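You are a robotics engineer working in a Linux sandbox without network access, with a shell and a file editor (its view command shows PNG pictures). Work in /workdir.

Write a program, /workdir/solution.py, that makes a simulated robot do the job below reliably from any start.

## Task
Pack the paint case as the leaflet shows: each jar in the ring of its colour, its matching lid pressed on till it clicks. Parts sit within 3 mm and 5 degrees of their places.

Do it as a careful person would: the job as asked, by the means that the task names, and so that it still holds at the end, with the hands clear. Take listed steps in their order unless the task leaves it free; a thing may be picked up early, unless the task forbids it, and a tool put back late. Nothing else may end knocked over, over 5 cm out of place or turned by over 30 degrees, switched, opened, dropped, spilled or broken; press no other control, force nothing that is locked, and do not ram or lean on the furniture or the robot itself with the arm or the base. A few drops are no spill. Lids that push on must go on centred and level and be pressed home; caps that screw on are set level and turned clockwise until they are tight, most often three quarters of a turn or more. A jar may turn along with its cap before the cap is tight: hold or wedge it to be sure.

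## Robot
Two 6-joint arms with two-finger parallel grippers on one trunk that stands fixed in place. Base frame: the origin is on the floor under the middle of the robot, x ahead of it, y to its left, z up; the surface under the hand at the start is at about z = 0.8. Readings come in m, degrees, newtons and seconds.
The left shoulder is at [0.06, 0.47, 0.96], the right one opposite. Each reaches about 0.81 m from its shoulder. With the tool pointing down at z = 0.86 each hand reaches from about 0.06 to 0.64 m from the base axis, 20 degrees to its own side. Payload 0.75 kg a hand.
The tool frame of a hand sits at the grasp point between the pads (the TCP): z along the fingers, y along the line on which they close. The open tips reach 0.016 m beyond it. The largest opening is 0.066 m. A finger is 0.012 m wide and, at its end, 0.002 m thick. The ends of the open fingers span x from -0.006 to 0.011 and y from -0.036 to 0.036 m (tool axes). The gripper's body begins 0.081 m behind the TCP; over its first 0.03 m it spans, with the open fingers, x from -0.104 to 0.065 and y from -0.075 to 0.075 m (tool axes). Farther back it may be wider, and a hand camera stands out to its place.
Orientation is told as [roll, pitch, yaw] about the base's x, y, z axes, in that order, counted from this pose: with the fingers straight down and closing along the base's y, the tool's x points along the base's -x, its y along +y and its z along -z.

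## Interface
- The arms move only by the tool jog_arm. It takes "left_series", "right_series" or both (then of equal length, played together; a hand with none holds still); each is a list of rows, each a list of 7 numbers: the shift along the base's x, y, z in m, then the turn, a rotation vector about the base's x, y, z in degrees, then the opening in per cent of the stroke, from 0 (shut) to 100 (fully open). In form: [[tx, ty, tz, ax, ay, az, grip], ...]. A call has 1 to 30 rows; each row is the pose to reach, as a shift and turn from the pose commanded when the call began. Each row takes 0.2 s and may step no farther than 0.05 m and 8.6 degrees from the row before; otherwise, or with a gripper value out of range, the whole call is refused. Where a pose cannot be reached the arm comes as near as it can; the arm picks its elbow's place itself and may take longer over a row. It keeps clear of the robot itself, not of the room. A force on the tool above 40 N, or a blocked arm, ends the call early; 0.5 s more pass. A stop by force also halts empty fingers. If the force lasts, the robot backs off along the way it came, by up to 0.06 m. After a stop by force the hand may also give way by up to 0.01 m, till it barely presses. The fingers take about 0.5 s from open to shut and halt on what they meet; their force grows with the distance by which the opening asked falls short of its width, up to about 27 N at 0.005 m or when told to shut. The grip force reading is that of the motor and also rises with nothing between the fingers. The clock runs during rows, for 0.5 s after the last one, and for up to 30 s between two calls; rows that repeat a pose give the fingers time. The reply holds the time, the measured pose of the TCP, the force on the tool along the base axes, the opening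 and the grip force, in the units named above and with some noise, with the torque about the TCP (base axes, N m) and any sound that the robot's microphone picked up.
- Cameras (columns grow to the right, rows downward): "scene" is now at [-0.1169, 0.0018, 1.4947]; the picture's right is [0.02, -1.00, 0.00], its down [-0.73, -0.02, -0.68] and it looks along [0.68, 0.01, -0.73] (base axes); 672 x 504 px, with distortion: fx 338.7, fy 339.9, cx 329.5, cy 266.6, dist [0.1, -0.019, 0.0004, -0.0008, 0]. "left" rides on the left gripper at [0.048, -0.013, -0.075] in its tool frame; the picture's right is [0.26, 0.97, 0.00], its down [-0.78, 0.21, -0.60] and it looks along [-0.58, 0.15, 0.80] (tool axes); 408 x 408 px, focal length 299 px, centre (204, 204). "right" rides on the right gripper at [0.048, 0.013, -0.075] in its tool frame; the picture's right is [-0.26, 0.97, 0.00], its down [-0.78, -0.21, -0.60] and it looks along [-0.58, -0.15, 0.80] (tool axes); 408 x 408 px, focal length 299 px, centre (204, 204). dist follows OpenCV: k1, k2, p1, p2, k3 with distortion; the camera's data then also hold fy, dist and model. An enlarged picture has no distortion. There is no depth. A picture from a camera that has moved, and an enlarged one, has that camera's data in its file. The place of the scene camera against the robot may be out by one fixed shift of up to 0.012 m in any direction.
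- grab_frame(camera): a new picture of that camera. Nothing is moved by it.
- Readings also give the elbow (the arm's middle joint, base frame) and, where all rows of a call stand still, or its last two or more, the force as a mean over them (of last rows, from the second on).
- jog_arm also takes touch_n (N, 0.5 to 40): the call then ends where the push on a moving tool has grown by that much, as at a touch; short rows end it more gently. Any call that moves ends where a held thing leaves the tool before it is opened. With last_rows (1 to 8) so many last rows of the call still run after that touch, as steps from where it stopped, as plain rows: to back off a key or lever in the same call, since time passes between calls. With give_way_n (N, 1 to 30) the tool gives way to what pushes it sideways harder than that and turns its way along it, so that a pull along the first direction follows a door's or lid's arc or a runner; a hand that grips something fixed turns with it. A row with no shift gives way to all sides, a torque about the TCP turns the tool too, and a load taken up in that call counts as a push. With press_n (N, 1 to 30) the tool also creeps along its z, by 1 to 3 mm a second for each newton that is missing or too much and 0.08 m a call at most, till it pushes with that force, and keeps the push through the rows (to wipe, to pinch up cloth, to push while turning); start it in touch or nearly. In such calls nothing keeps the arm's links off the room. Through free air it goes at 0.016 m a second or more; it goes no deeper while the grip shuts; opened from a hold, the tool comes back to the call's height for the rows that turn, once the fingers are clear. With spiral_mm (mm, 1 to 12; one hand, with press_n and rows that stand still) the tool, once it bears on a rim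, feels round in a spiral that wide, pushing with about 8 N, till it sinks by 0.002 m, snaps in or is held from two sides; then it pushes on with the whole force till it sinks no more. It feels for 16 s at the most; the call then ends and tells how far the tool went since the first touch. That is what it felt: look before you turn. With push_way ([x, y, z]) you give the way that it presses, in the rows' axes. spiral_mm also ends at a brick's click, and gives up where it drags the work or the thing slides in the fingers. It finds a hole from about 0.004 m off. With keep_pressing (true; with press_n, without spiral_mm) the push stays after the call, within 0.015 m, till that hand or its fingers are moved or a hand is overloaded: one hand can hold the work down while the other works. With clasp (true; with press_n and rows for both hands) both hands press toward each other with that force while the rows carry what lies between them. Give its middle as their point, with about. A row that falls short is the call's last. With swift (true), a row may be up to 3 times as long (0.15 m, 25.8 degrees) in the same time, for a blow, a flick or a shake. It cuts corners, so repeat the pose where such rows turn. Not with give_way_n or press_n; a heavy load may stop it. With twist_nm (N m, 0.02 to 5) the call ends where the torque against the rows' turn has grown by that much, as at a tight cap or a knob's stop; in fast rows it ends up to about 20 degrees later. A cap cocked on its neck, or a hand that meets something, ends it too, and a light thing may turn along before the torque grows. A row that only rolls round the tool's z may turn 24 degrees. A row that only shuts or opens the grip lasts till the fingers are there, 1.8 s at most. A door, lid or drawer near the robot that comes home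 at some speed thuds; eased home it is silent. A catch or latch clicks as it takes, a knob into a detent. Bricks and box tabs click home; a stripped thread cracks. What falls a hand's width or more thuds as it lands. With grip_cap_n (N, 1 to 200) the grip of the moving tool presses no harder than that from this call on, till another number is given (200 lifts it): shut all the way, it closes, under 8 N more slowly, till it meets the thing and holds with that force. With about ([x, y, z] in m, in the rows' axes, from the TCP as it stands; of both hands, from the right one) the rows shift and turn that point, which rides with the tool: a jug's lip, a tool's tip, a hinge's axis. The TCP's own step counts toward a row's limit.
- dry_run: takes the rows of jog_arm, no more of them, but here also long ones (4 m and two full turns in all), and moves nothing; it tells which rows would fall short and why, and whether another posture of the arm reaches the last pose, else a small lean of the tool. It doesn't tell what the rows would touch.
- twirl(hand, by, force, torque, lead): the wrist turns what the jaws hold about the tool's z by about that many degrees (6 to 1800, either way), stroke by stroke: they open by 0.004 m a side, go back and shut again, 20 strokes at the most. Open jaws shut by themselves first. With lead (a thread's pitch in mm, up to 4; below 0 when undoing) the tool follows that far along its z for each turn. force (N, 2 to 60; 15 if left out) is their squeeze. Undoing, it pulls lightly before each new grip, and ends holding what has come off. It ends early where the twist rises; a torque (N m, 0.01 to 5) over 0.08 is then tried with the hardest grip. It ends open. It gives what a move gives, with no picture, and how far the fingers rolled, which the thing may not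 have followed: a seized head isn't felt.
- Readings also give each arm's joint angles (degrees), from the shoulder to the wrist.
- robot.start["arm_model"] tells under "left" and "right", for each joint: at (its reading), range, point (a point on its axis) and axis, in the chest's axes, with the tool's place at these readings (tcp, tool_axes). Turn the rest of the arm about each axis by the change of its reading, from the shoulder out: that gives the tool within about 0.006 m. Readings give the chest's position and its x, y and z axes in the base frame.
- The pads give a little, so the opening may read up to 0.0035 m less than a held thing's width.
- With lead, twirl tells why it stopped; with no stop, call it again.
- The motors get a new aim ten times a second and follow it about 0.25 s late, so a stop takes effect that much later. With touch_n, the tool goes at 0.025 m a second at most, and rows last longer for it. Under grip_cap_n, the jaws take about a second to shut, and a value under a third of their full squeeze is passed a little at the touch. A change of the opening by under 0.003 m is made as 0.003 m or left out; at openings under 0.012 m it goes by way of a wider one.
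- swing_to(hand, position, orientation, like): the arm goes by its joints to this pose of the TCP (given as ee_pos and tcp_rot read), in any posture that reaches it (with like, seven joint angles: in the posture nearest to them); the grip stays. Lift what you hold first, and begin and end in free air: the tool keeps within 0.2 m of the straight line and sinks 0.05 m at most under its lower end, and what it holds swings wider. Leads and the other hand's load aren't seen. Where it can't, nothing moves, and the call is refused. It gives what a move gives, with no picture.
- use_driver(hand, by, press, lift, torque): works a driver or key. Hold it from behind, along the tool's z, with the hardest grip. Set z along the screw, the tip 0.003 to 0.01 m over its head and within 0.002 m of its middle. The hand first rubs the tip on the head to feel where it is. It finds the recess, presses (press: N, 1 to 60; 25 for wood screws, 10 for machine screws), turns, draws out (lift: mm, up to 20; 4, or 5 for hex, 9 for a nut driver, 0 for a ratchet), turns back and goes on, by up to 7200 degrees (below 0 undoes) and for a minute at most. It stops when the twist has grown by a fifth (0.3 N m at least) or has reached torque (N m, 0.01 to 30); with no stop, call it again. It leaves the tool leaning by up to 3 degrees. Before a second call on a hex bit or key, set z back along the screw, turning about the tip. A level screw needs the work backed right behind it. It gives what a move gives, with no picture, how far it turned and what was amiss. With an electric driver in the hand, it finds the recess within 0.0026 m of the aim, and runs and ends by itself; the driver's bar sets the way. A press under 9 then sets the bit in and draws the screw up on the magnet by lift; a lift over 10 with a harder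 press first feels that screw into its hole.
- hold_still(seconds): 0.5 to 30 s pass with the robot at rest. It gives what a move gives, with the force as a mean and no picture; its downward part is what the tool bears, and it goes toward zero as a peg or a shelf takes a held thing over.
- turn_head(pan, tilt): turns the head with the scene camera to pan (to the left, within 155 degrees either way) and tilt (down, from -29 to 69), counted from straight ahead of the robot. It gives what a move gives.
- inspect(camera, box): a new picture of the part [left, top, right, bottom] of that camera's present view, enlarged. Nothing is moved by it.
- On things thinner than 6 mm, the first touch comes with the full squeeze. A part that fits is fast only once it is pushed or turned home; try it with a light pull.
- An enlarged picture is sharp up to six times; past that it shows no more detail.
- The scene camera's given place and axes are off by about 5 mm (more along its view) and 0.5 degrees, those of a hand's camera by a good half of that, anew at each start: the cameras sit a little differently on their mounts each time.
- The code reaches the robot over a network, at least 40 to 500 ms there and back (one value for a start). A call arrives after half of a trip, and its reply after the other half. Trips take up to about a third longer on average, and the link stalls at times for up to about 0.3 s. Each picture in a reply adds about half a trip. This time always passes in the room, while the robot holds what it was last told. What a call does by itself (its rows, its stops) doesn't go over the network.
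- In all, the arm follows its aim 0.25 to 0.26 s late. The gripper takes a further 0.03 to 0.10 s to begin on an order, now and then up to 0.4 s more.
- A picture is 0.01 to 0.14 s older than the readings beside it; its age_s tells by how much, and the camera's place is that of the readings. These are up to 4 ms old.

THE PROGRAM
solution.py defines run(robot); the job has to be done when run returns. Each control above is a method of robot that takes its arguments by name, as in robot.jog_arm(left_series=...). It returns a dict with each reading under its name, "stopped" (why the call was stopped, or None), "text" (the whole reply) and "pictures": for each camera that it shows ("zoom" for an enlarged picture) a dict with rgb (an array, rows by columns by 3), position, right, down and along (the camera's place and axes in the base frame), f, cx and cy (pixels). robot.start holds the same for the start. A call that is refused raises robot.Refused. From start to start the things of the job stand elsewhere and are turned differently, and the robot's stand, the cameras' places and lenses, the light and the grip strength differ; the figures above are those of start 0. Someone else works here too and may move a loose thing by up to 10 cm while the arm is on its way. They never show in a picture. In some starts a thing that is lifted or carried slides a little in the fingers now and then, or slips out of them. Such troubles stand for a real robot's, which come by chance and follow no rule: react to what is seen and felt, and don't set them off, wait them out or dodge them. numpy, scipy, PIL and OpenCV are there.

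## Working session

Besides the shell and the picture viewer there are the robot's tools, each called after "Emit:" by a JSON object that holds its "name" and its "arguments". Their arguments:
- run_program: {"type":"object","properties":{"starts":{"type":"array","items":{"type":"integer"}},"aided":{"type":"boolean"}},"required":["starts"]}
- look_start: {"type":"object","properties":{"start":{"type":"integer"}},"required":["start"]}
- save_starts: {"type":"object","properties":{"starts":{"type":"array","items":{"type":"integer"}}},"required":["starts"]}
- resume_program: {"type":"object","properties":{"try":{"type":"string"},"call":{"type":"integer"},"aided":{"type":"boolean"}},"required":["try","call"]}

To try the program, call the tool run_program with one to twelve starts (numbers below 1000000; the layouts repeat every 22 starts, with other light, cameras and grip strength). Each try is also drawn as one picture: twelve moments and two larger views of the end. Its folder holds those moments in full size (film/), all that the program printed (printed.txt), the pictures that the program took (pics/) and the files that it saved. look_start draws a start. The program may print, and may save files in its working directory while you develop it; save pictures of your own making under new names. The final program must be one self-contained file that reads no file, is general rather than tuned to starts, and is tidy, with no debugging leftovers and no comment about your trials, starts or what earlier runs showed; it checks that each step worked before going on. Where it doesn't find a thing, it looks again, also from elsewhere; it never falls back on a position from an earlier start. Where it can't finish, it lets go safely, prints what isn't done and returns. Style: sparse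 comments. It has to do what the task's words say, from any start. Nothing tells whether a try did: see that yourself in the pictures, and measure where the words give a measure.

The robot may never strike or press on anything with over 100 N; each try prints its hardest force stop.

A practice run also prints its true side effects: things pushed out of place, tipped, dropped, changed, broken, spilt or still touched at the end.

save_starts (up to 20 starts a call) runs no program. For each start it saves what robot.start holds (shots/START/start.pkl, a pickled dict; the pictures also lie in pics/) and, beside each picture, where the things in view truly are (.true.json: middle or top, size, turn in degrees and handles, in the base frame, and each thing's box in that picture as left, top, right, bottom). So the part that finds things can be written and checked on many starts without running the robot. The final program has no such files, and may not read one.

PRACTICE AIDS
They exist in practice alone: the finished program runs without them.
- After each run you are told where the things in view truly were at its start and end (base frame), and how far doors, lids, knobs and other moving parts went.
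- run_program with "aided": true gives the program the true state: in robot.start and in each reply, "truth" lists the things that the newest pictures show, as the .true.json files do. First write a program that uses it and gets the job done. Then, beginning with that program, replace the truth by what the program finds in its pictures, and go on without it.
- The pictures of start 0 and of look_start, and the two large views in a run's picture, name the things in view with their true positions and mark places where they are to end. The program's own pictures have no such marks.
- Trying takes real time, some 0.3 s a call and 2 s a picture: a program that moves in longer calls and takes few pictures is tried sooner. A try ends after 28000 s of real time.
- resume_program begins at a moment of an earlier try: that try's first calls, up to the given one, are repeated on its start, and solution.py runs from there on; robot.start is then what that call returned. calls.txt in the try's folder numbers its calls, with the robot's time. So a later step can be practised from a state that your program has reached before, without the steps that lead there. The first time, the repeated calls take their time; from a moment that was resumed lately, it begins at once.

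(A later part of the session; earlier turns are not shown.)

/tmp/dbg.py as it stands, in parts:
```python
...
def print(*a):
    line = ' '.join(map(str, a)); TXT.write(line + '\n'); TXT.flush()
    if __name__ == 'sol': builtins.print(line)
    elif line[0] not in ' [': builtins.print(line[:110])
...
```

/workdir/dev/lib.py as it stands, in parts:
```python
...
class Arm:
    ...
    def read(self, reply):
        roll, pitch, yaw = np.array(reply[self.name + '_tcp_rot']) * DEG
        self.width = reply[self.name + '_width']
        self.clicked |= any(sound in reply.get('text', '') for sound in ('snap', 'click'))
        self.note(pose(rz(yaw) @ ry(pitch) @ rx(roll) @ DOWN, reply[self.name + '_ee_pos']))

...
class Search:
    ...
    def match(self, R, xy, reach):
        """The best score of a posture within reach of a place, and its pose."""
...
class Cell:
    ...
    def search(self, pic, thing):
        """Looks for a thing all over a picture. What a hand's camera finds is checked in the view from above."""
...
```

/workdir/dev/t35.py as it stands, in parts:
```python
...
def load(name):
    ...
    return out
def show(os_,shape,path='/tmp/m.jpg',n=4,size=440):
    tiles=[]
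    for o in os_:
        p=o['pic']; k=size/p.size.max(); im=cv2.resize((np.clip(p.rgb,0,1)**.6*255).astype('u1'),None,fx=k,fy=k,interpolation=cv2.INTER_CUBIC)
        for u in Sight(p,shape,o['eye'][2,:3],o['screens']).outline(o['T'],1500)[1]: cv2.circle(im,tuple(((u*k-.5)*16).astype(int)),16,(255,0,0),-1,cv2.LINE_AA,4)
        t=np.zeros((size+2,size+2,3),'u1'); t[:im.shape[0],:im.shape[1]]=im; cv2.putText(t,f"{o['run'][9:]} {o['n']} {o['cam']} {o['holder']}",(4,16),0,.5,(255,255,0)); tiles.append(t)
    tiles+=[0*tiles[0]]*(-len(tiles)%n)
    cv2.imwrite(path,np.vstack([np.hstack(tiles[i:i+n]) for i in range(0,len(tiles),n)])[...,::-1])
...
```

Emit:
{"name": "run_program", "arguments": {"starts": [1018,1022,1024,1030,1031,1032,1033,1017]}}

```text
start 1018: the program ran to its end; ended at 850 s after 607 calls; force stops 0; side effects: none; picture: runs/028_start1018/film.png
truly, at the start (base frame, m): beech paint case middle [0.38, 0.01, 0.817], turned -90.0 degrees; white pigment jar middle [0.37, 0.384, 0.831], turned -90.0 degrees; yellow pigment jar middle [0.44, 0.312, 0.831], turned -90.0 degrees; red pigment jar middle [0.463, 0.51, 0.827], turned -144.0 degrees; green pigment jar middle [0.49, 0.424, 0.827], turned -78.0 degrees; blue pigment jar middle [0.342, 0.461, 0.831], turned -49.0 degrees; black pigment jar middle [0.43, 0.41, 0.831], turned -5.0 degrees; pale divider middle [0.4, -0.275, 0.828], turned -90.0 degrees; dark divider middle [0.45, -0.275, 0.828], turned -90.0 degrees; teal stone muller middle [0.438, -0.403, 0.844], turned 67.0 degrees; brown binder bottle middle [0.33, -0.198, 0.851], turned 144.0 degrees; white mixing cup middle [0.3, -0.432, 0.836], turned -67.0 degrees; pink brush soap middle [0.307, -0.299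, 0.837], turned 11.0 degrees; white jar lid middle [0.264, 0.452, 0.813], turned 54.0 degrees; yellow jar lid middle [0.293, 0.323, 0.814], turned 106.0 degrees; red jar lid middle [0.311, 0.217, 0.814], turned 81.0 degrees
truly, at the end (base frame, m): beech paint case middle [0.38, 0.01, 0.817], turned -90.0 degrees; white pigment jar middle [0.413, 0.13, 0.832], turned -119.0 degrees; yellow pigment jar middle [0.411, 0.072, 0.832], turned -120.0 degrees; red pigment jar middle [0.412, 0.015, 0.832], turned 78.0 degrees; green pigment jar middle [0.348, 0.13, 0.832], turned -167.0 degrees; blue pigment jar middle [0.347, 0.073, 0.832], turned -98.0 degrees; black pigment jar middle [0.348, 0.015, 0.832], turned -54.0 degrees; pale divider middle [0.38, -0.083, 0.829], turned -90.0 degrees; dark divider middle [0.38, -0.083, 0.829], turned -180.0 degrees; teal stone muller middle [0.413, -0.052, 0.845], turned 108.0 degrees; brown binder bottle middle [0.414, -0.115, 0.852], turned 144.0 degrees; white mixing cup middle [0.345, -0.053, 0.837], turned -17.0 degrees; pink brush soap middle [0.345, -0.114, 0.838], turned 90.0 degrees; white jar lid middle [0.413, 0.13, 0.852], turned 70.0 degrees; yellow jar lid middle [0.411, 0.072, 0.852], turned 87.0 degrees; red jar lid middle [0.412, 0.015, 0.852], turned 47.0 degrees
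the red lid is not where it was
the red lid is out of reach
the blue lid has to be taken in another way
The case is packed.

start 1022: the program ran to its end; ended at 817 s after 566 calls; force stops 0; side effects: none; picture: runs/028_start1022/film.png
truly, at the start (base frame, m): beech paint case middle [0.402, -0.045, 0.817], turned -85.0 degrees; white pigment jar middle [0.383, 0.31, 0.831], turned 138.0 degrees; yellow pigment jar middle [0.459, 0.257, 0.831], turned -86.0 degrees; red pigment jar middle [0.478, 0.42, 0.831], turned -169.0 degrees; green pigment jar middle [0.464, 0.186, 0.831], turned -86.0 degrees; blue pigment jar middle [0.408, 0.395, 0.831], turned 8.0 degrees; black pigment jar middle [0.454, 0.329, 0.831], turned -86.0 degrees; pale divider middle [0.402, -0.329, 0.828], turned -92.0 degrees; dark divider middle [0.452, -0.33, 0.828], turned -92.0 degrees; teal stone muller middle [0.432, -0.468, 0.844], turned 106.0 degrees; brown binder bottle middle [0.331, -0.292, 0.851], turned -14.0 degrees; white mixing cup middle [0.274, -0.465, 0.836], turned 124.0 degrees; pink brush soap middle [0.286, -0.354, 0.837], turned -1.0 degrees; white jar lid middle [0.291, 0.42, 0.814], turned 100.0 degrees; yellow jar lid middle [0.319, 0.248, 0.814], turned -86.0 degrees; red jar lid middle [0.394, 0.181, 0.814], turned -86.0 degrees
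truly, at the end (base frame, m): beech paint case middle [0.402, -0.045, 0.817], turned -85.0 degrees; white pigment jar middle [0.423, 0.077, 0.832], turned 114.0 degrees; yellow pigment jar middle [0.428, 0.02, 0.832], turned -102.0 degrees; red pigment jar middle [0.433, -0.038, 0.832], turned -179.0 degrees; green pigment jar middle [0.359, 0.072, 0.832], turned -104.0 degrees; blue pigment jar middle [0.364, 0.014, 0.832], turned -38.0 degrees; black pigment jar middle [0.369, -0.044, 0.832], turned -102.0 degrees; pale divider middle [0.41, -0.139, 0.829], turned -85.0 degrees; dark divider middle [0.41, -0.138, 0.829], turned -175.0 degrees; teal stone muller middle [0.442, -0.104, 0.845], turned 160.0 degrees; brown binder bottle middle [0.448, -0.167, 0.852], turned -9.0 degrees; white mixing cup middle [0.373, -0.111, 0.837], turned 170.0 degrees; pink brush soap middle [0.378, -0.172, 0.838], turned 94.0 degrees; white jar lid middle [0.423, 0.077, 0.852], turned 58.0 degrees; yellow jar lid middle [0.428, 0.02, 0.852], turned -9.0 degrees; red jar lid middle [0.433, -0.038, 0.852], turned -141.0 degrees
The case is packed.

start 1024: the program ran to its end; ended at 995 s after 584 calls; force stops 0; side effects: none; picture: runs/028_start1024/film.png
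truly, at the start (base frame, m): beech paint case middle [0.396, -0.039, 0.817], turned -78.0 degrees; white pigment jar middle [0.375, 0.339, 0.831], turned -91.0 degrees; yellow pigment jar middle [0.444, 0.266, 0.831], turned -91.0 degrees; red pigment jar middle [0.455, 0.441, 0.831], turned 172.0 degrees; green pigment jar middle [0.46, 0.178, 0.831], turned 133.0 degrees; blue pigment jar middle [0.362, 0.431, 0.831], turned 67.0 degrees; black pigment jar middle [0.445, 0.338, 0.831], turned -91.0 degrees; pale divider middle [0.414, -0.326, 0.828], turned -88.0 degrees; dark divider middle [0.464, -0.324, 0.828], turned -88.0 degrees; teal stone muller middle [0.393, -0.48, 0.844], turned -33.0 degrees; brown binder bottle middle [0.333, -0.278, 0.851], turned -88.0 degrees; white mixing cup middle [0.316, -0.481, 0.836], turned 114.0 degrees; pink brush soap middle [0.312, -0.388, 0.837], turned 177.0 degrees; white jar lid middle [0.307, 0.413, 0.814], turned -91.0 degrees; yellow jar lid middle [0.265, 0.286, 0.812], turned -13.0 degrees; red jar lid middle [0.353, 0.213, 0.814], turned 16.0 degrees
truly, at the end (base frame, m): beech paint case middle [0.396, -0.039, 0.817], turned -78.0 degrees; white pigment jar middle [0.401, 0.085, 0.832], turned -119.0 degrees; yellow pigment jar middle [0.414, 0.029, 0.832], turned -109.0 degrees; red pigment jar middle [0.426, -0.028, 0.832], turned 174.0 degrees; green pigment jar middle [0.339, 0.072, 0.832], turned 113.0 degrees; blue pigment jar middle [0.352, 0.015, 0.832], turned 18.0 degrees; black pigment jar middle [0.363, -0.041, 0.832], turned -89.0 degrees; pale divider middle [0.415, -0.13, 0.829], turned -78.0 degrees; dark divider middle [0.415, -0.13, 0.829], turned -168.0 degrees; teal stone muller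 middle [0.442, -0.092, 0.845], turned -30.0 degrees; brown binder bottle middle [0.456, -0.152, 0.852], turned -76.0 degrees; white mixing cup middle [0.374, -0.107, 0.837], turned -164.0 degrees; pink brush soap middle [0.388, -0.168, 0.838], turned -78.0 degrees; white jar lid middle [0.401, 0.085, 0.854], turned -120.0 degrees; yellow jar lid middle [0.414, 0.029, 0.852], turned 107.0 degrees; red jar lid middle [0.426, -0.028, 0.852], turned 89.0 degrees
The case is packed.

start 1030: the program ran to its end; ended at 1011 s after 594 calls; force stops 0; side effects: none; picture: runs/028_start1030/film.png
truly, at the start (base frame, m): beech paint case middle [0.378, -0.009, 0.817], turned -81.0 degrees; white pigment jar middle [0.37, 0.384, 0.831], turned -90.0 degrees; yellow pigment jar middle [0.44, 0.312, 0.831], turned -90.0 degrees; red pigment jar middle [0.44, 0.456, 0.831], turned -90.0 degrees; green pigment jar middle [0.455, 0.238, 0.831], turned 154.0 degrees; blue pigment jar middle [0.37, 0.456, 0.831], turned -90.0 degrees; black pigment jar middle [0.457, 0.375, 0.831], turned -173.0 degrees; pale divider middle [0.416, -0.297, 0.828], turned -94.0 degrees; dark divider middle [0.466, -0.3, 0.828], turned -94.0 degrees; teal stone muller middle [0.388, -0.425, 0.844], turned -80.0 degrees; brown binder bottle middle [0.363, -0.226, 0.851], turned -18.0 degrees; white mixing cup middle [0.293, -0.376, 0.836], turned -167.0 degrees; pink brush soap middle [0.27, -0.299, 0.834], turned 169.0 degrees; white jar lid middle [0.308, 0.463, 0.814], turned -125.0 degrees; yellow jar lid middle [0.256, 0.312, 0.811], turned 157.0 degrees; red jar lid middle [0.378, 0.2, 0.814], turned -97.0 degrees
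truly, at the end (base frame, m): beech paint case middle [0.378, -0.009, 0.817], turned -81.0 degrees; white pigment jar middle [0.39, 0.116, 0.832], turned -121.0 degrees; yellow pigment jar middle [0.399, 0.059, 0.832], turned -112.0 degrees; red pigment jar middle [0.409, 0.001, 0.832], turned -141.0 degrees; green pigment jar middle [0.327, 0.105, 0.832], turned 134.0 degrees; blue pigment jar middle [0.337, 0.048, 0.832], turned -140.0 degrees; black pigment jar middle [0.345, -0.01, 0.832], turned 136.0 degrees; pale divider middle [0.392, -0.1, 0.829], turned -81.0 degrees; dark divider middle [0.392, -0.101, 0.829], turned -171.0 degrees; teal stone muller middle [0.421, -0.066, 0.845], turned -36.0 degrees; brown binder bottle middle [0.431, -0.126, 0.852], turned -19.0 degrees; white mixing cup middle [0.353, -0.075, 0.837], turned -103.0 degrees; pink brush soap middle [0.363, -0.136, 0.838], turned -81.0 degrees; white jar lid middle [0.39, 0.116, 0.852], turned -167.0 degrees; yellow jar lid middle [0.399, 0.059, 0.852], turned -155.0 degrees; red jar lid middle [0.409, 0.001, 0.852], turned -54.0 degrees
the yellow lid has to be taken in another way
The case is packed.

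start 1031: the program ran to its end; ended at 1128 s after 689 calls; force stops 0; side effects: none; picture: runs/028_start1031/film.png
truly, at the start (base frame, m): beech paint case middle [0.533, -0.096, 0.817], turned -89.0 degrees; white pigment jar middle [0.47, 0.284, 0.831], turned -90.0 degrees; yellow pigment jar middle [0.54, 0.212, 0.831], turned -90.0 degrees; red pigment jar middle [0.557, 0.379, 0.831], turned -116.0 degrees; green pigment jar middle [0.546, 0.108, 0.831], turned 119.0 degrees; blue pigment jar middle [0.47, 0.356, 0.831], turned -90.0 degrees; black pigment jar middle [0.611, 0.322, 0.818], turned 94.0 degrees; pale divider middle [0.506, -0.376, 0.828], turned -84.0 degrees; dark divider middle [0.556, -0.371, 0.828], turned -84.0 degrees; teal stone muller middle [0.511, -0.488, 0.844], turned -118.0 degrees; brown binder bottle middle [0.408, -0.317, 0.851], turned -26.0 degrees; white mixing cup middle [0.423, -0.528, 0.836], turned -102.0 degrees; pink brush soap middle [0.415, -0.407, 0.837], turned 21.0 degrees; white jar lid middle [0.397, 0.378, 0.814], turned -85.0 degrees; yellow jar lid middle [0.363, 0.201, 0.813], turned -73.0 degrees; red jar lid middle [0.47, 0.14, 0.814], turned -90.0 degrees
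truly, at the end (base frame, m): beech paint case middle [0.533, -0.095, 0.817], turned -89.0 degrees; white pigment jar middle [0.563, 0.026, 0.832], turned -57.0 degrees; yellow pigment jar middle [0.564, -0.033, 0.832], turned -142.0 degrees; red pigment jar middle [0.565, -0.091, 0.832], turned -154.0 degrees; green pigment jar middle [0.5, 0.025, 0.832], turned 108.0 degrees; blue pigment jar middle [0.5, -0.034, 0.832], turned -90.0 degrees; black pigment jar middle [0.501, -0.092, 0.832], turned 91.0 degrees; pale divider middle [0.534, -0.189, 0.829], turned -89.0 degrees; dark divider middle [0.534, -0.189, 0.829], turned -179.0 degrees; teal stone muller middle [0.568, -0.158, 0.845], turned -88.0 degrees; brown binder bottle middle [0.57, -0.221, 0.852], turned -5.0 degrees; white mixing cup middle [0.5, -0.159, 0.837], turned -21.0 degrees; pink brush soap middle [0.5, -0.22, 0.838], turned 91.0 degrees; white jar lid middle [0.563, 0.026, 0.852], turned -24.0 degrees; yellow jar lid middle [0.564, -0.033, 0.852], turned 59.0 degrees; red jar lid middle [0.565, -0.091, 0.852], turned -126.0 degrees
The case is packed.

start 1032: the program ran to its end; ended at 922 s after 584 calls; force stops 0; side effects: none; picture: runs/028_start1032/film.png
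truly, at the start (base frame, m): beech paint case middle [0.35, -0.101, 0.817], turned -89.0 degrees; white pigment jar middle [0.374, 0.295, 0.831], turned -86.0 degrees; yellow pigment jar middle [0.45, 0.229, 0.831], turned -86.0 degrees; red pigment jar middle [0.461, 0.382, 0.831], turned -174.0 degrees; green pigment jar middle [0.472, 0.128, 0.831], turned 91.0 degrees; blue pigment jar middle [0.384, 0.381, 0.831], turned 18.0 degrees; black pigment jar middle [0.471, 0.289, 0.831], turned 133.0 degrees; pale divider middle [0.419, -0.393, 0.828], turned -91.0 degrees; dark divider middle [0.469, -0.395, 0.828], turned -91.0 degrees; teal stone muller middle [0.287, -0.443, 0.844], turned -106.0 degrees; brown binder bottle middle [0.309, -0.31, 0.851], turned 40.0 degrees; white mixing cup middle [0.286, -0.533, 0.836], turned 3.0 degrees; pink brush soap middle [0.371, -0.443, 0.837], turned -172.0 degrees; white jar lid middle [0.299, 0.362, 0.814], turned -86.0 degrees; yellow jar lid middle [0.302, 0.195, 0.814], turned -76.0 degrees; red jar lid middle [0.386, 0.152, 0.814], turned -86.0 degrees
truly, at the end (base frame, m): beech paint case middle [0.35, -0.101, 0.817], turned -89.0 degrees; white pigment jar middle [0.379, 0.02, 0.832], turned -105.0 degrees; yellow pigment jar middle [0.381, -0.037, 0.832], turned -116.0 degrees; red pigment jar middle [0.382, -0.095, 0.832], turned 88.0 degrees; green pigment jar middle [0.315, 0.019, 0.832], turned 53.0 degrees; blue pigment jar middle [0.317, -0.039, 0.832], turned -19.0 degrees; black pigment jar middle [0.318, -0.096, 0.832], turned 45.0 degrees; pale divider middle [0.352, -0.194, 0.829], turned -89.0 degrees; dark divider middle [0.352, -0.194, 0.829], turned -179.0 degrees; teal stone muller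 middle [0.387, -0.162, 0.845], turned -75.0 degrees; brown binder bottle middle [0.388, -0.224, 0.852], turned 51.0 degrees; white mixing cup middle [0.317, -0.163, 0.837], turned 75.0 degrees; pink brush soap middle [0.316, -0.225, 0.838], turned -89.0 degrees; white jar lid middle [0.379, 0.02, 0.852], turned -33.0 degrees; yellow jar lid middle [0.381, -0.037, 0.852], turned -12.0 degrees; red jar lid middle [0.382, -0.095, 0.852], turned -140.0 degrees
The case is packed.

start 1033: the program ran to its end; ended at 868 s after 610 calls; force stops 0; side effects: none; picture: runs/028_start1033/film.png
truly, at the start (base frame, m): beech paint case middle [0.396, 0.06, 0.817], turned -89.0 degrees; white pigment jar middle [0.366, 0.313, 0.831], turned -95.0 degrees; yellow pigment jar middle [0.439, 0.36, 0.831], turned -25.0 degrees; red pigment jar middle [0.455, 0.495, 0.831], turned -44.0 degrees; green pigment jar middle [0.42, 0.288, 0.831], turned -86.0 degrees; blue pigment jar middle [0.393, 0.53, 0.831], turned 77.0 degrees; black pigment jar middle [0.444, 0.416, 0.831], turned -176.0 degrees; pale divider middle [0.392, -0.241, 0.828], turned -88.0 degrees; dark divider middle [0.442, -0.24, 0.828], turned -88.0 degrees; teal stone muller middle [0.391, -0.367, 0.844], turned 86.0 degrees; brown binder bottle middle [0.328, -0.213, 0.851], turned -31.0 degrees; white mixing cup middle [0.315, -0.364, 0.836], turned -88.0 degrees; pink brush soap middle [0.248, -0.348, 0.834], turned -87.0 degrees; white jar lid middle [0.327, 0.554, 0.812], turned 100.0 degrees; yellow jar lid middle [0.299, 0.366, 0.814], turned -102.0 degrees; red jar lid middle [0.356, 0.257, 0.814], turned -89.0 degrees
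truly, at the end (base frame, m): beech paint case middle [0.396, 0.06, 0.817], turned -89.0 degrees; white pigment jar middle [0.426, 0.181, 0.832], turned -102.0 degrees; yellow pigment jar middle [0.427, 0.123, 0.832], turned -24.0 degrees; red pigment jar middle [0.429, 0.065, 0.832], turned -92.0 degrees; green pigment jar middle [0.362, 0.18, 0.832], turned -106.0 degrees; blue pigment jar middle [0.362, 0.122, 0.832], turned 18.0 degrees; black pigment jar middle [0.364, 0.064, 0.832], turned 136.0 degrees; pale divider middle [0.398, -0.034, 0.829], turned -89.0 degrees; dark divider middle [0.397, -0.034, 0.829], turned -179.0 degrees; teal stone muller middle [0.432, -0.002, 0.845], turned 136.0 degrees; brown binder bottle middle [0.433, -0.065, 0.852], turned -20.0 degrees; white mixing cup middle [0.362, -0.003, 0.837], turned -58.0 degrees; pink brush soap middle [0.363, -0.066, 0.838], turned 1.0 degrees; white jar lid middle [0.426, 0.181, 0.852], turned -27.0 degrees; yellow jar lid middle [0.427, 0.123, 0.852], turned -133.0 degrees; red jar lid middle [0.429, 0.065, 0.852], turned -27.0 degrees
the white jar is not where it was
The case is packed.

start 1017: the program ran to its end; ended at 1091 s after 669 calls; force stops 0; side effects: none; picture: runs/028_start1017/film.png
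truly, at the start (base frame, m): beech paint case middle [0.45, 0.058, 0.817], turned -96.0 degrees; white pigment jar middle [0.42, 0.434, 0.831], turned -90.0 degrees; yellow pigment jar middle [0.49, 0.362, 0.831], turned -90.0 degrees; red pigment jar middle [0.539, 0.546, 0.827], turned 118.0 degrees; green pigment jar middle [0.49, 0.29, 0.831], turned -90.0 degrees; blue pigment jar middle [0.441, 0.493, 0.831], turned 20.0 degrees; black pigment jar middle [0.521, 0.426, 0.831], turned 171.0 degrees; pale divider middle [0.436, -0.231, 0.828], turned -90.0 degrees; dark divider middle [0.486, -0.231, 0.828], turned -90.0 degrees; teal stone muller middle [0.502, -0.385, 0.844], turned 135.0 degrees; brown binder bottle middle [0.341, -0.165, 0.851], turned 175.0 degrees; white mixing cup middle [0.355, -0.386, 0.836], turned 107.0 degrees; pink brush soap middle [0.394, -0.239, 0.837], turned -179.0 degrees; white jar lid middle [0.321, 0.543, 0.811], turned 171.0 degrees; yellow jar lid middle [0.331, 0.369, 0.814], turned -156.0 degrees; red jar lid middle [0.42, 0.29, 0.814], turned -90.0 degrees
truly, at the end (base frame, m): beech paint case middle [0.45, 0.058, 0.817], turned -96.0 degrees; white pigment jar middle [0.494, 0.174, 0.832], turned -136.0 degrees; yellow pigment jar middle [0.488, 0.117, 0.832], turned -116.0 degrees; red pigment jar middle [0.482, 0.059, 0.832], turned 65.0 degrees; green pigment jar middle [0.43, 0.181, 0.832], turned -117.0 degrees; blue pigment jar middle [0.425, 0.123, 0.832], turned -26.0 degrees; black pigment jar middle [0.418, 0.065, 0.832], turned 102.0 degrees; pale divider middle [0.441, -0.034, 0.829], turned 84.0 degrees; dark divider middle [0.44, -0.035, 0.829], turned 174.0 degrees; teal stone muller middle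 [0.478, -0.008, 0.845], turned -160.0 degrees; brown binder bottle middle [0.473, -0.069, 0.852], turned 160.0 degrees; white mixing cup middle [0.409, -0.001, 0.837], turned 122.0 degrees; pink brush soap middle [0.402, -0.061, 0.838], turned -96.0 degrees; white jar lid middle [0.494, 0.174, 0.852], turned -93.0 degrees; yellow jar lid middle [0.488, 0.117, 0.852], turned 133.0 degrees; red jar lid middle [0.482, 0.059, 0.852], turned -135.0 degrees
the right arm was stopped: stopped in row 7 (right hand): the held thing left the tool; the commanded pose is now the measured one
The case is packed.
```

```bash
cd /workdir; ls runs/028_start1024; cat runs/028_start1024/printed.txt; head -5 runs/028_start1024/calls.txt; wc -l runs/028_start1024/calls.txt; ls runs/028_start1024/pics | tail -30; cat runs/028_start1024/pics/$(ls runs/028_start1024/pics | grep json | tail -1)
```

```text
calls.txt
film
film.png
pics
printed.txt
solution.py
The case is packed.
1 4.9 s jog_arm
2 8.4 s jog_arm
3 9.8 s turn_head
4 10.1 s grab_frame
5 10.6 s inspect
584 runs/028_start1024/calls.txt
586_left.json
586_left.png
588_left.json
588_left.png
594_left.json
594_left.png
597_left.json
597_left.png
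598_zoom.json
598_zoom.png
600_left.json
600_left.png
601_zoom.json
601_zoom.png
610_left.json
610_left.png
612_left.json
612_left.png
613_zoom.json
613_zoom.png
623_left.json
623_left.png
624_zoom.json
624_zoom.png
626_zoom.json
626_zoom.png
628_left.json
628_left.png
632_right.json
632_right.png
{"position": [0.2672, -0.1661, 1.0315], "right": [-0.3079, 0.9464, -0.0976], "down": [0.7171, 0.2982, 0.63], "along": [0.6253, 0.124, -0.7705], "f": 299.0, "cx": 204.0, "cy": 204.0, "age_s": 0.039}
```

```bash
cd /workdir; python3 - <<'EOF'
import pickle,glob,re,collections
C=collections.Counter()
for f in sorted(glob.glob('runs/02[2-7]_*/log.pkl')):
    try: L=pickle.load(open(f,'rb'))
    except Exception as e: print(f,e); continue
    for i,(n,k,r) in enumerate(L):
        t=r.get('text','')
        for l in t.splitlines():
            if re.search('snap|click|sound|heard|thud',l): C[re.sub(r'[\d.]+','#',l)[:160]]+=1
    del L
for k,v in C.most_common(30): print(v,k)
EOF
```

```text
204 heard: snap
3 heard: thud
1 heard: thud, thud
```

```bash
cd /workdir; python3 - <<'EOF'
import glob,cv2,numpy as np,os
fs=sorted(glob.glob('runs/028_start1024/pics/*.png'),key=lambda f:int(os.path.basename(f).split('_')[0]))
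print(len(fs)); fs=[f for f in fs if int(os.path.basename(f).split('_')[0])>=430]
print([os.path.basename(f)[:-4] for f in fs])
ims=[]
for f in fs:
    im=cv2.imread(f); im=cv2.resize(im,(int(200*im.shape[1]/im.shape[0]),200)); im=im[:,(im.shape[1]-200)//2:][:,:200].copy()
    cv2.putText(im,os.path.basename(f)[:-4],(3,13),0,.45,(0,255,255),1); ims.append(im)
w=10
while len(ims)%w: ims.append(ims[0]*0)
cv2.imwrite('/tmp/m.jpg',np.vstack([np.hstack(ims[i:i+w]) for i in range(0,len(ims),w)]),[1,90])
EOF
awk 'NR>=395{printf "%s:%s ", $1, substr($4,1,4)}' runs/028_start1024/calls.txt
```

```text
190
['431_left', '434_right', '435_zoom', '445_right', '446_zoom', '449_left', '451_left', '458_left', '461_left', '462_zoom', '464_left', '465_zoom', '474_left', '476_left', '477_zoom', '488_left', '489_zoom', '491_left', '493_left', '499_left', '501_left', '502_zoom', '504_left', '505_zoom', '515_left', '517_left', '519_left', '525_left', '527_left', '528_zoom', '530_left', '531_zoom', '541_left', '543_left', '545_left', '551_left', '553_left', '554_zoom', '556_left', '557_zoom', '566_left', '570_right', '571_zoom', '582_right', '583_zoom', '586_left', '588_left', '594_left', '597_left', '598_zoom', '600_left', '601_zoom', '610_left', '612_left', '613_zoom', '623_left', '624_zoom', '626_zoom', '628_left', '632_right']
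395:jog_ 396:jog_ 397:jog_ 398:jog_ 399:jog_ 400:jog_ 401:jog_ 402:jog_ 403:grab 404:insp 405:jog_ 406:jog_ 407:grab 408:jog_ 409:grab 410:jog_ 411:jog_ 412:jog_ 413:jog_ 414:jog_ 415:grab 416:jog_ 417:jog_ 418:grab 419:insp 420:jog_ 421:grab 422:insp 423:jog_ 424:jog_ 425:jog_ 426:jog_ 427:jog_ 428:jog_ 429:jog_ 430:jog_ 431:grab 432:jog_ 433:grab 434:insp 435:jog_ 436:jog_ 437:jog_ 438:jog_ 439:jog_ 440:jog_ 441:jog_ 442:jog_ 443:jog_ 444:grab 445:insp 446:jog_ 447:grab 448:jog_ 449:grab 450:jog_ 451:jog_ 452:jog_ 453:jog_ 454:jog_ 455:grab 456:jog_ 457:grab 458:insp 459:jog_ 460:grab 461:insp 462:jog_ 463:jog_ 464:jog_ 465:jog_ 466:jog_ 467:jog_ 468:jog_ 469:jog_ 470:grab 471:jog_ 472:grab 473:jog_ 474:grab 475:jog_ 476:jog_ 477:jog_ 478:jog_ 479:jog_ 480:grab 481:jog_ 482:grab 483:insp 484:jog_ 485:grab 486:insp 487:jog_ 488:jog_ 489:jog_ 490:jog_ 491:jog_ 492:jog_ 493:jog_ 494:jog_ 495:grab 496:jog_ 497:grab 498:jog_ 499:grab 500:jog_ 501:jog_ 502:jog_ 503:jog_ 504:jog_ 505:grab 506:jog_ 507:grab 508:insp 509:jog_ 510:grab 511:insp 512:jog_ 513:jog_ 514:jog_ 515:jog_ 516:jog_ 517:jog_ 518:jog_ 519:jog_ 520:grab 521:jog_ 522:jog_ 523:grab 524:insp 525:jog_ 526:jog_ 527:jog_ 528:jog_ 529:jog_ 530:jog_ 531:jog_ 532:jog_ 533:jog_ 534:jog_ 535:grab 536:insp 537:jog_ 538:jog_ 539:grab 540:jog_ 541:grab 542:jog_ 543:jog_ 544:jog_ 545:jog_ 546:jog_ 547:grab 548:jog_ 549:grab 550:insp 551:jog_ 552:grab 553:insp 554:jog_ 555:jog_ 556:jog_ 557:jog_ 558:jog_ 559:jog_ 560:jog_ 561:jog_ 562:grab 563:jog_ 564:grab 565:insp 566:jog_ 567:jog_ 568:jog_ 569:jog_ 570:jog_ 571:jog_ 572:jog_ 573:jog_ 574:jog_ 575:grab 576:insp 577:jog_ 578:insp 579:jog_ 580:grab 581:jog_ 582:jog_ 583:grab 584:jog_ 
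```

View /tmp/m.jpg

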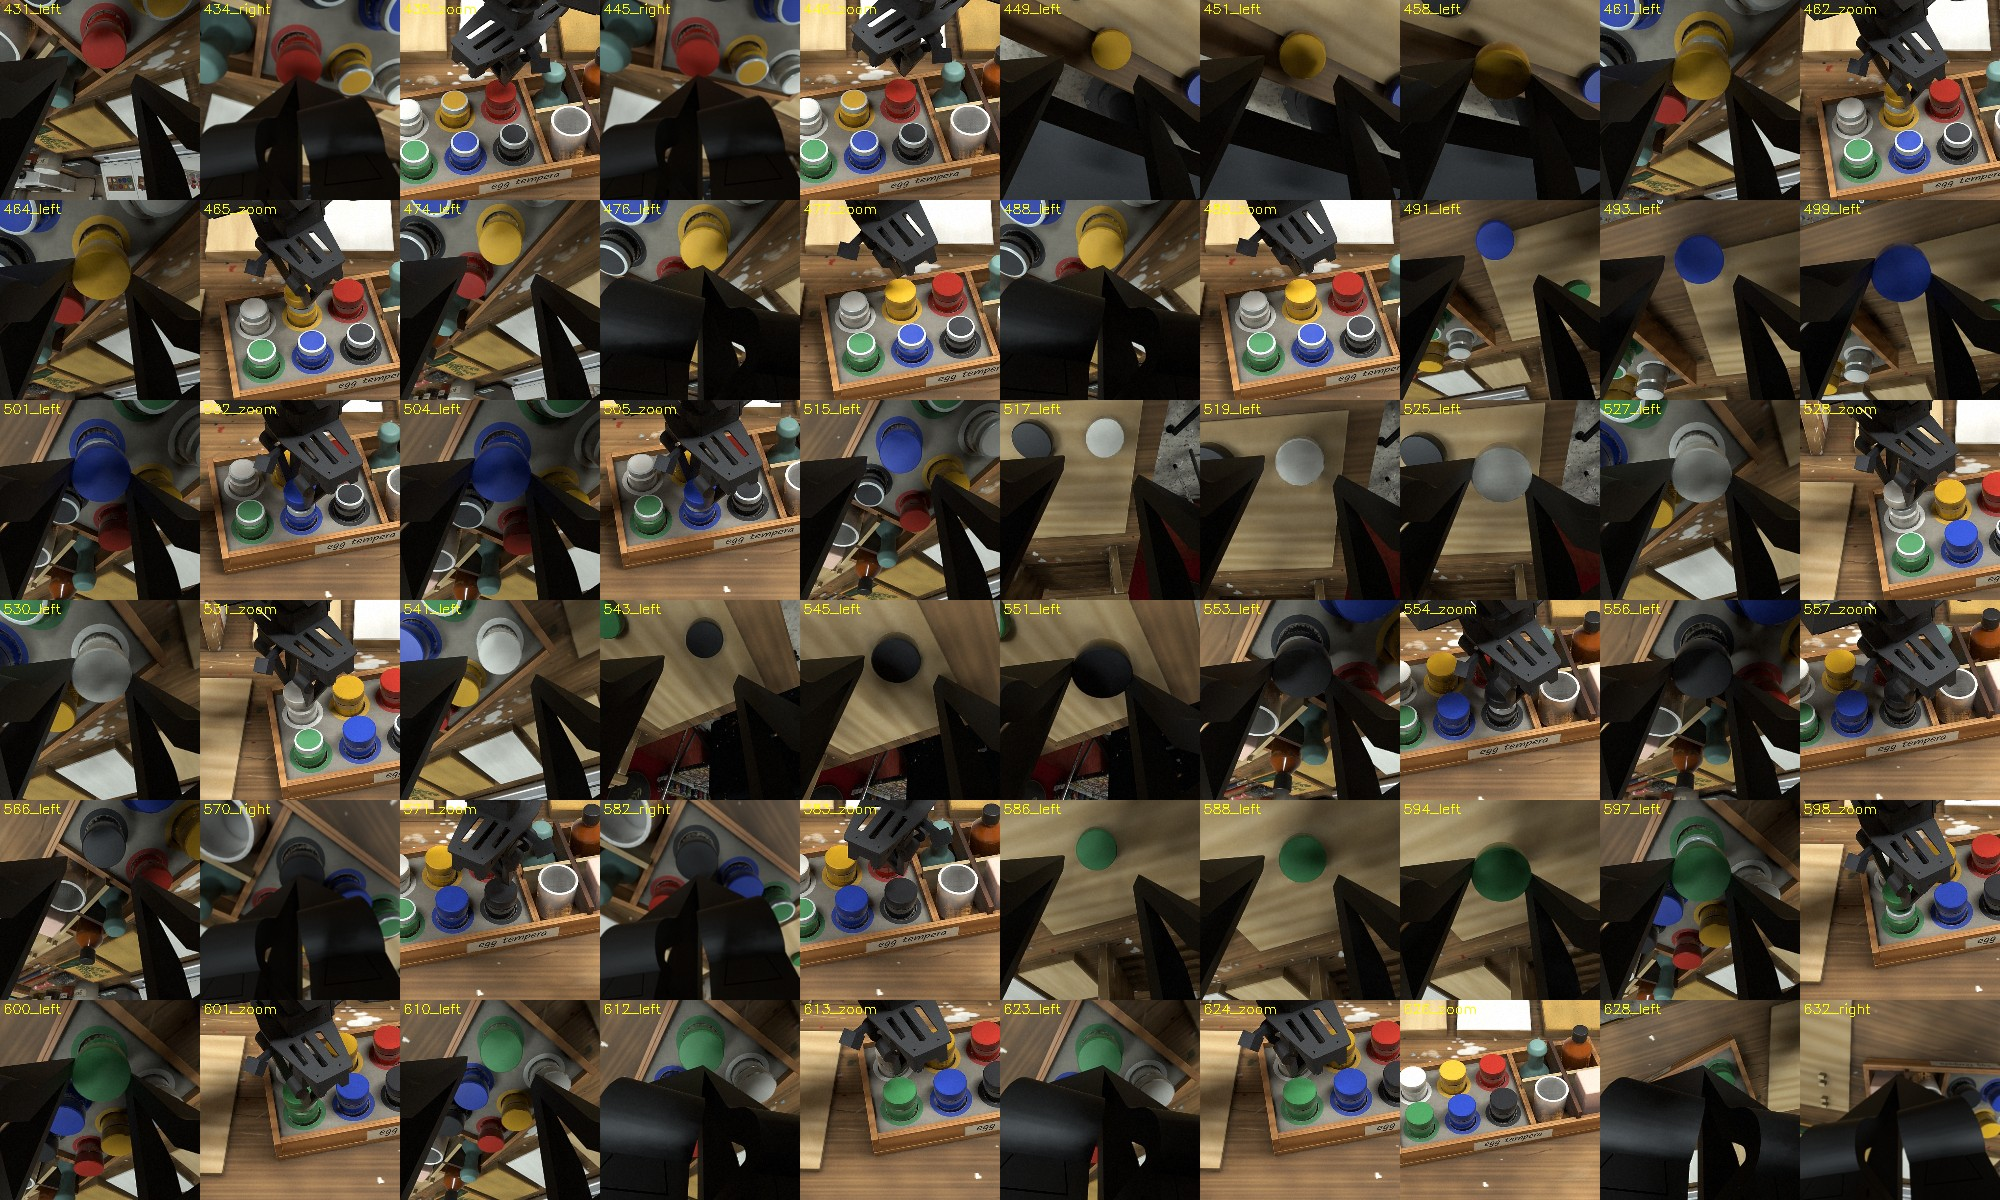

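```bash
cd /workdir; cp solution.py /tmp/final_028.py; cat > solution.py <<'EOF'
def run(robot):
    s = robot.start
    print([l for l in s['text'].splitlines() if 'heard' in l], s['left_ee_pos'], s['left_tcp_rot'], s['left_width'], s['left_wrist_force'])
    r = robot.grab_frame(camera='left')
    for t in r.get('truth', []):
        if 'white' in t['name'] and 'jar' in t['name']:
            print(t['name'], t['centre'], t['tilt'], t['foot_top_z'])
EOF
```

```text
(no output)
```

Emit:
{"name": "resume_program", "arguments": {"try": "028_start1024", "call": 491, "aided": true}}

```text
start 1024: the program ran to its end; ended at 828 s after 1 calls; force stops 0; side effects: pc lid0 is still touched; picture: runs/029_start1024/film.png
truly, at the start (base frame, m): beech paint case middle [0.396, -0.039, 0.817], turned -78.0 degrees; white pigment jar middle [0.375, 0.339, 0.831], turned -91.0 degrees; yellow pigment jar middle [0.444, 0.266, 0.831], turned -91.0 degrees; red pigment jar middle [0.455, 0.441, 0.831], turned 172.0 degrees; green pigment jar middle [0.46, 0.178, 0.831], turned 133.0 degrees; blue pigment jar middle [0.362, 0.431, 0.831], turned 67.0 degrees; black pigment jar middle [0.445, 0.338, 0.831], turned -91.0 degrees; pale divider middle [0.414, -0.326, 0.828], turned -88.0 degrees; dark divider middle [0.464, -0.324, 0.828], turned -88.0 degrees; teal stone muller middle [0.393, -0.48, 0.844], turned -33.0 degrees; brown binder bottle middle [0.333, -0.278, 0.851], turned -88.0 degrees; white mixing cup middle [0.316, -0.481, 0.836], turned 114.0 degrees; pink brush soap middle [0.312, -0.388, 0.837], turned 177.0 degrees; white jar lid middle [0.307, 0.413, 0.814], turned -91.0 degrees; yellow jar lid middle [0.265, 0.286,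 0.812], turned -13.0 degrees; red jar lid middle [0.353, 0.213, 0.814], turned 16.0 degrees
truly, at the end (base frame, m): beech paint case middle [0.396, -0.039, 0.817], turned -78.0 degrees; white pigment jar middle [0.401, 0.085, 0.832], turned -119.0 degrees; yellow pigment jar middle [0.414, 0.029, 0.832], turned -109.0 degrees; red pigment jar middle [0.426, -0.028, 0.832], turned 174.0 degrees; green pigment jar middle [0.34, 0.072, 0.832], turned 115.0 degrees; blue pigment jar middle [0.352, 0.015, 0.832], turned 18.0 degrees; black pigment jar middle [0.363, -0.041, 0.832], turned -89.0 degrees; pale divider middle [0.415, -0.13, 0.829], turned -78.0 degrees; dark divider middle [0.415, -0.13, 0.829], turned -168.0 degrees; teal stone muller middle [0.442, -0.092, 0.845], turned -30.0 degrees; brown binder bottle middle [0.456, -0.152, 0.852], turned -76.0 degrees; white mixing cup middle [0.374, -0.107, 0.837], turned -164.0 degrees; pink brush soap middle [0.388, -0.168, 0.838], turned -78.0 degrees; white jar lid middle [0.401, 0.085, 0.853], turned -120.0 degrees; yellow jar lid middle [0.414, 0.029, 0.852], turned 107.0 degrees; red jar lid middle [0.426, -0.028, 0.852], turned 89.0 degrees
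[] [0.3994, 0.0742, 0.8687] [-4.6, -4.4, -42.5] 0.0362 [-4.7, 4.2, 15.8]
white pigment jar [0.401, 0.085, 0.832] 0 [0.809, 0.855]
white jar lid [0.401, 0.085, 0.853] 0 [0.847, 0.86]
```

Emit:
{"name": "resume_program", "arguments": {"try": "028_start1024", "call": 492, "aided": true}}

```text
start 1024: the program ran to its end; ended at 829 s after 1 calls; force stops 0; side effects: pc lid0 is still touched; picture: runs/030_start1024/film.png
truly, at the start (base frame, m): beech paint case middle [0.396, -0.039, 0.817], turned -78.0 degrees; white pigment jar middle [0.375, 0.339, 0.831], turned -91.0 degrees; yellow pigment jar middle [0.444, 0.266, 0.831], turned -91.0 degrees; red pigment jar middle [0.455, 0.441, 0.831], turned 172.0 degrees; green pigment jar middle [0.46, 0.178, 0.831], turned 133.0 degrees; blue pigment jar middle [0.362, 0.431, 0.831], turned 67.0 degrees; black pigment jar middle [0.445, 0.338, 0.831], turned -91.0 degrees; pale divider middle [0.414, -0.326, 0.828], turned -88.0 degrees; dark divider middle [0.464, -0.324, 0.828], turned -88.0 degrees; teal stone muller middle [0.393, -0.48, 0.844], turned -33.0 degrees; brown binder bottle middle [0.333, -0.278, 0.851], turned -88.0 degrees; white mixing cup middle [0.316, -0.481, 0.836], turned 114.0 degrees; pink brush soap middle [0.312, -0.388, 0.837], turned 177.0 degrees; white jar lid middle [0.307, 0.413, 0.814], turned -91.0 degrees; yellow jar lid middle [0.265, 0.286, 0.812], turned -13.0 degrees; red jar lid middle [0.353, 0.213, 0.814], turned 16.0 degrees
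truly, at the end (base frame, m): beech paint case middle [0.396, -0.039, 0.817], turned -78.0 degrees; white pigment jar middle [0.401, 0.085, 0.832], turned -119.0 degrees; yellow pigment jar middle [0.414, 0.029, 0.832], turned -109.0 degrees; red pigment jar middle [0.426, -0.028, 0.832], turned 174.0 degrees; green pigment jar middle [0.34, 0.072, 0.832], turned 115.0 degrees; blue pigment jar middle [0.352, 0.015, 0.832], turned 18.0 degrees; black pigment jar middle [0.363, -0.041, 0.832], turned -89.0 degrees; pale divider middle [0.415, -0.13, 0.829], turned -78.0 degrees; dark divider middle [0.415, -0.13, 0.829], turned -168.0 degrees; teal stone muller middle [0.442, -0.092, 0.845], turned -30.0 degrees; brown binder bottle middle [0.456, -0.152, 0.852], turned -76.0 degrees; white mixing cup middle [0.374, -0.107, 0.837], turned -164.0 degrees; pink brush soap middle [0.388, -0.168, 0.838], turned -78.0 degrees; white jar lid middle [0.401, 0.085, 0.854], turned -120.0 degrees; yellow jar lid middle [0.414, 0.029, 0.852], turned 107.0 degrees; red jar lid middle [0.426, -0.028, 0.852], turned 89.0 degrees
[] [0.3995, 0.0744, 0.8693] [-4.7, -4.5, -42.5] 0.0362 [-5.2, 4.8, 5.5]
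white pigment jar [0.401, 0.085, 0.832] 0 [0.809, 0.855]
white jar lid [0.401, 0.085, 0.854] 0 [0.847, 0.86]
```

Emit:
{"name": "resume_program", "arguments": {"try": "028_start1024", "call": 493, "aided": true}}

```text
start 1024: the program ran to its end; ended at 831 s after 1 calls; force stops 0; side effects: none; picture: runs/031_start1024/film.png
truly, at the start (base frame, m): beech paint case middle [0.396, -0.039, 0.817], turned -78.0 degrees; white pigment jar middle [0.375, 0.339, 0.831], turned -91.0 degrees; yellow pigment jar middle [0.444, 0.266, 0.831], turned -91.0 degrees; red pigment jar middle [0.455, 0.441, 0.831], turned 172.0 degrees; green pigment jar middle [0.46, 0.178, 0.831], turned 133.0 degrees; blue pigment jar middle [0.362, 0.431, 0.831], turned 67.0 degrees; black pigment jar middle [0.445, 0.338, 0.831], turned -91.0 degrees; pale divider middle [0.414, -0.326, 0.828], turned -88.0 degrees; dark divider middle [0.464, -0.324, 0.828], turned -88.0 degrees; teal stone muller middle [0.393, -0.48, 0.844], turned -33.0 degrees; brown binder bottle middle [0.333, -0.278, 0.851], turned -88.0 degrees; white mixing cup middle [0.316, -0.481, 0.836], turned 114.0 degrees; pink brush soap middle [0.312, -0.388, 0.837], turned 177.0 degrees; white jar lid middle [0.307, 0.413, 0.814], turned -91.0 degrees; yellow jar lid middle [0.265, 0.286, 0.812], turned -13.0 degrees; red jar lid middle [0.353, 0.213, 0.814], turned 16.0 degrees
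truly, at the end (base frame, m): beech paint case middle [0.396, -0.039, 0.817], turned -78.0 degrees; white pigment jar middle [0.401, 0.085, 0.832], turned -119.0 degrees; yellow pigment jar middle [0.414, 0.029, 0.832], turned -109.0 degrees; red pigment jar middle [0.426, -0.028, 0.832], turned 174.0 degrees; green pigment jar middle [0.34, 0.072, 0.832], turned 115.0 degrees; blue pigment jar middle [0.352, 0.015, 0.832], turned 18.0 degrees; black pigment jar middle [0.363, -0.041, 0.832], turned -89.0 degrees; pale divider middle [0.415, -0.13, 0.829], turned -78.0 degrees; dark divider middle [0.415, -0.13, 0.829], turned -168.0 degrees; teal stone muller middle [0.442, -0.092, 0.845], turned -30.0 degrees; brown binder bottle middle [0.456, -0.152, 0.852], turned -76.0 degrees; white mixing cup middle [0.374, -0.107, 0.837], turned -164.0 degrees; pink brush soap middle [0.388, -0.168, 0.838], turned -78.0 degrees; white jar lid middle [0.401, 0.085, 0.854], turned -120.0 degrees; yellow jar lid middle [0.414, 0.029, 0.852], turned 107.0 degrees; red jar lid middle [0.426, -0.028, 0.852], turned 89.0 degrees
['heard: snap'] [0.3995, 0.0744, 0.8675] [-4.7, -4.5, -42.5] 0.0462 [2.8, -3.6, 3.7]
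white pigment jar [0.401, 0.085, 0.832] 0 [0.809, 0.855]
white jar lid [0.401, 0.085, 0.854] 0 [0.847, 0.86]
```

```bash
cd /workdir; cp /tmp/final_028.py solution.py; python3 - <<'EOF'
import pickle,glob,re,collections
for f in sorted(glob.glob('runs/02[2-7]_*/log.pkl')):
    L=pickle.load(open(f,'rb')); txt=open(f.replace('log.pkl','log.txt')).read().splitlines()
    ev={}
    for l in txt:
        m=re.match(r'\s*\[(\d+)\] (press|peck|placed|pressed) (.*)',l)
        if m: ev[int(m[1])]=(m[2],m[3])
    out=[]
    for i,(n,k,r) in enumerate(L):
        if 'heard: snap' in r.get('text',''):
            e=ev.get(i)
            if e and e[0]=='press':
                m=re.match(r'(.*?) ?F (\d+)',e[1]); tag=('h' if m[1].strip() else 'f')+m[2]
            else:
                j=max(x for x in ev if x<=i); tag=f'**{ev[j][0]}+{i-j}'
            j=min([x for x in ev if x>=i and ev[x][0] in('placed','pressed')] or [0])
            if j:
                m=re.search(r'true@\d+ \[(.*?)\]',ev[j][1]); tag+=':'+ev[j][1].split()[0][:3]+(f'({float(m[1].split()[2]):.1f})' if m else '')
            out.append(tag)
    print(f.split('/')[1],' '.join(out)); del L
EOF
```

```text
022_start11 f11:red(-0.3) f15:yel(-0.3) f11:bla f15:whi(-0.3) h11:blu **press+1:gre
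022_start2 f15:yel(-0.3) h11:blu h11:red(-0.3) h11:gre f19:bla h11:whi(-0.3)
022_start3 h11:red(-0.3) f15:yel(-0.3) f23:bla f19:whi(-0.3) f19:blu h11:gre
022_start4 h11:yel(-0.3) f11:red(-0.3) f11:blu h11:gre f15:bla f15:whi(-0.3)
023_start12 f15:red(-0.3) h11:yel(-0.3) h11:blu h11:whi(-0.3) f11:gre f11:bla
023_start13 f15:yel(-0.3) h11:red(-0.3) h11:whi(-0.3) f15:blu f15:bla f23:gre
023_start15 h11:red(-0.3) f15:yel(-0.3) h11:bla f11:whi(-0.3) f11:blu h7:gre
023_start16 f15:yel(-0.3) h11:red(-0.3) **press+1:blu f15:whi(-0.3) h11:gre f19:bla
023_start17 h11:red(-0.3) f15:gre f19:yel(-0.3) h7:bla f19:whi(-0.3) h7:blu
023_start19 f11:whi(-0.3) **press+1:yel(-0.3) h11:red(-0.3) f11:gre h11:blu h11:bla
024_start10 h11:red(-0.3) f19:yel(-0.3) h11:blu f15:bla f19:whi(-0.3) h11:gre
024_start12 f15:red(-0.3) h11:yel(-0.3) h11:blu h11:whi(-0.3) f11:bla **press+1:gre
024_start14 h7:whi(-0.3) f15:gre h11:bla f19:yel(-0.3) f15:red(-0.3) f15:blu
024_start18 f19:red(-0.3) h11:bla f15:yel(-0.3) h7:whi(-0.3) h11:blu h7:gre
024_start20 **press+1:yel(-0.3) h11:whi(-0.3) h11:bla h11:gre f19:blu f19:red(-0.3)
024_start21 f15:red(-0.3) h11:whi(-0.3) h11:gre f19:blu f19:yel(-0.3) h11:bla
024_start5 **press+1:red(-0.3) f19:yel(-0.3) h7:bla h7:blu f15:gre f15:whi(-0.3)
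024_start6 f15:red(-0.3) h11:bla h11:yel(-0.3) h11:gre h11:whi(-0.3) **press+1:blu
025_start10 
025_start18 
025_start21 
025_start6 
026_start20 f11:yel(-0.3) **press+1:whi(-0.3) h11:bla h11:gre f15:blu f19:red(-0.3)
026_start308 f15:red(-0.3) h11:yel(-0.3) f15:bla h11:whi(-0.3) h11:blu h11:gre
026_start309 **press+1:red(-0.3) h11:whi(-0.3) h11:blu f15:gre f19:bla h11:yel(-0.3)
026_start310 f15:yel(-0.3) h11:whi(-0.3) h11:blu h11:gre h7:bla h7:red(-0.3)
026_start311 h7:red(-0.3) f11:yel(-0.3) f23:bla h7:whi(-0.3) f15:blu f19:gre
026_start313 f11:red(-0.3) f11:yel(-0.3) h11:bla h7:blu h11:whi(-0.3) f19:gre
026_start316 f15:red(-0.3) h11:bla h7:yel(-0.3) h11:blu f19:whi(-0.3) f15:gre
026_start317 h11:yel(-0.3) f15:red(-0.3) f15:blu h11:gre f19:bla h11:whi(-0.3)
027_start319 f15:red(-0.3) f11:yel(-0.3) h11:bla f15:whi(-0.3) h11:blu f15:gre
027_start321 h11:yel(-0.3) h11:red(-0.3) h11:whi(-0.3) f15:blu **press+1:bla h11:gre
027_start322 f15:whi(-0.3) f19:gre h11:bla h7:yel(-0.3) f19:red(-0.3) h11:blu
027_start323 f15:red(-0.3) h11:yel(-0.3) h11:bla h11:whi(-0.3) h11:blu f19:gre
027_start324 f11:yel(-0.3) f19:whi(-0.3) f15:red(-0.3) h11:gre f15:blu h11:bla
027_start325 h7:red(-0.3) h11:gre f19:yel(-0.3) h11:bla h11:whi(-0.3) h11:blu
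027_start334 h11:yel(-0.3) f15:whi(-0.3) f15:red(-0.3) f15:blu h11:gre f15:bla
027_start337 f11:red(-0.3) h7:whi(-0.3) **press+2:blu f19:gre h11:yel(-0.3) h7:bla
```

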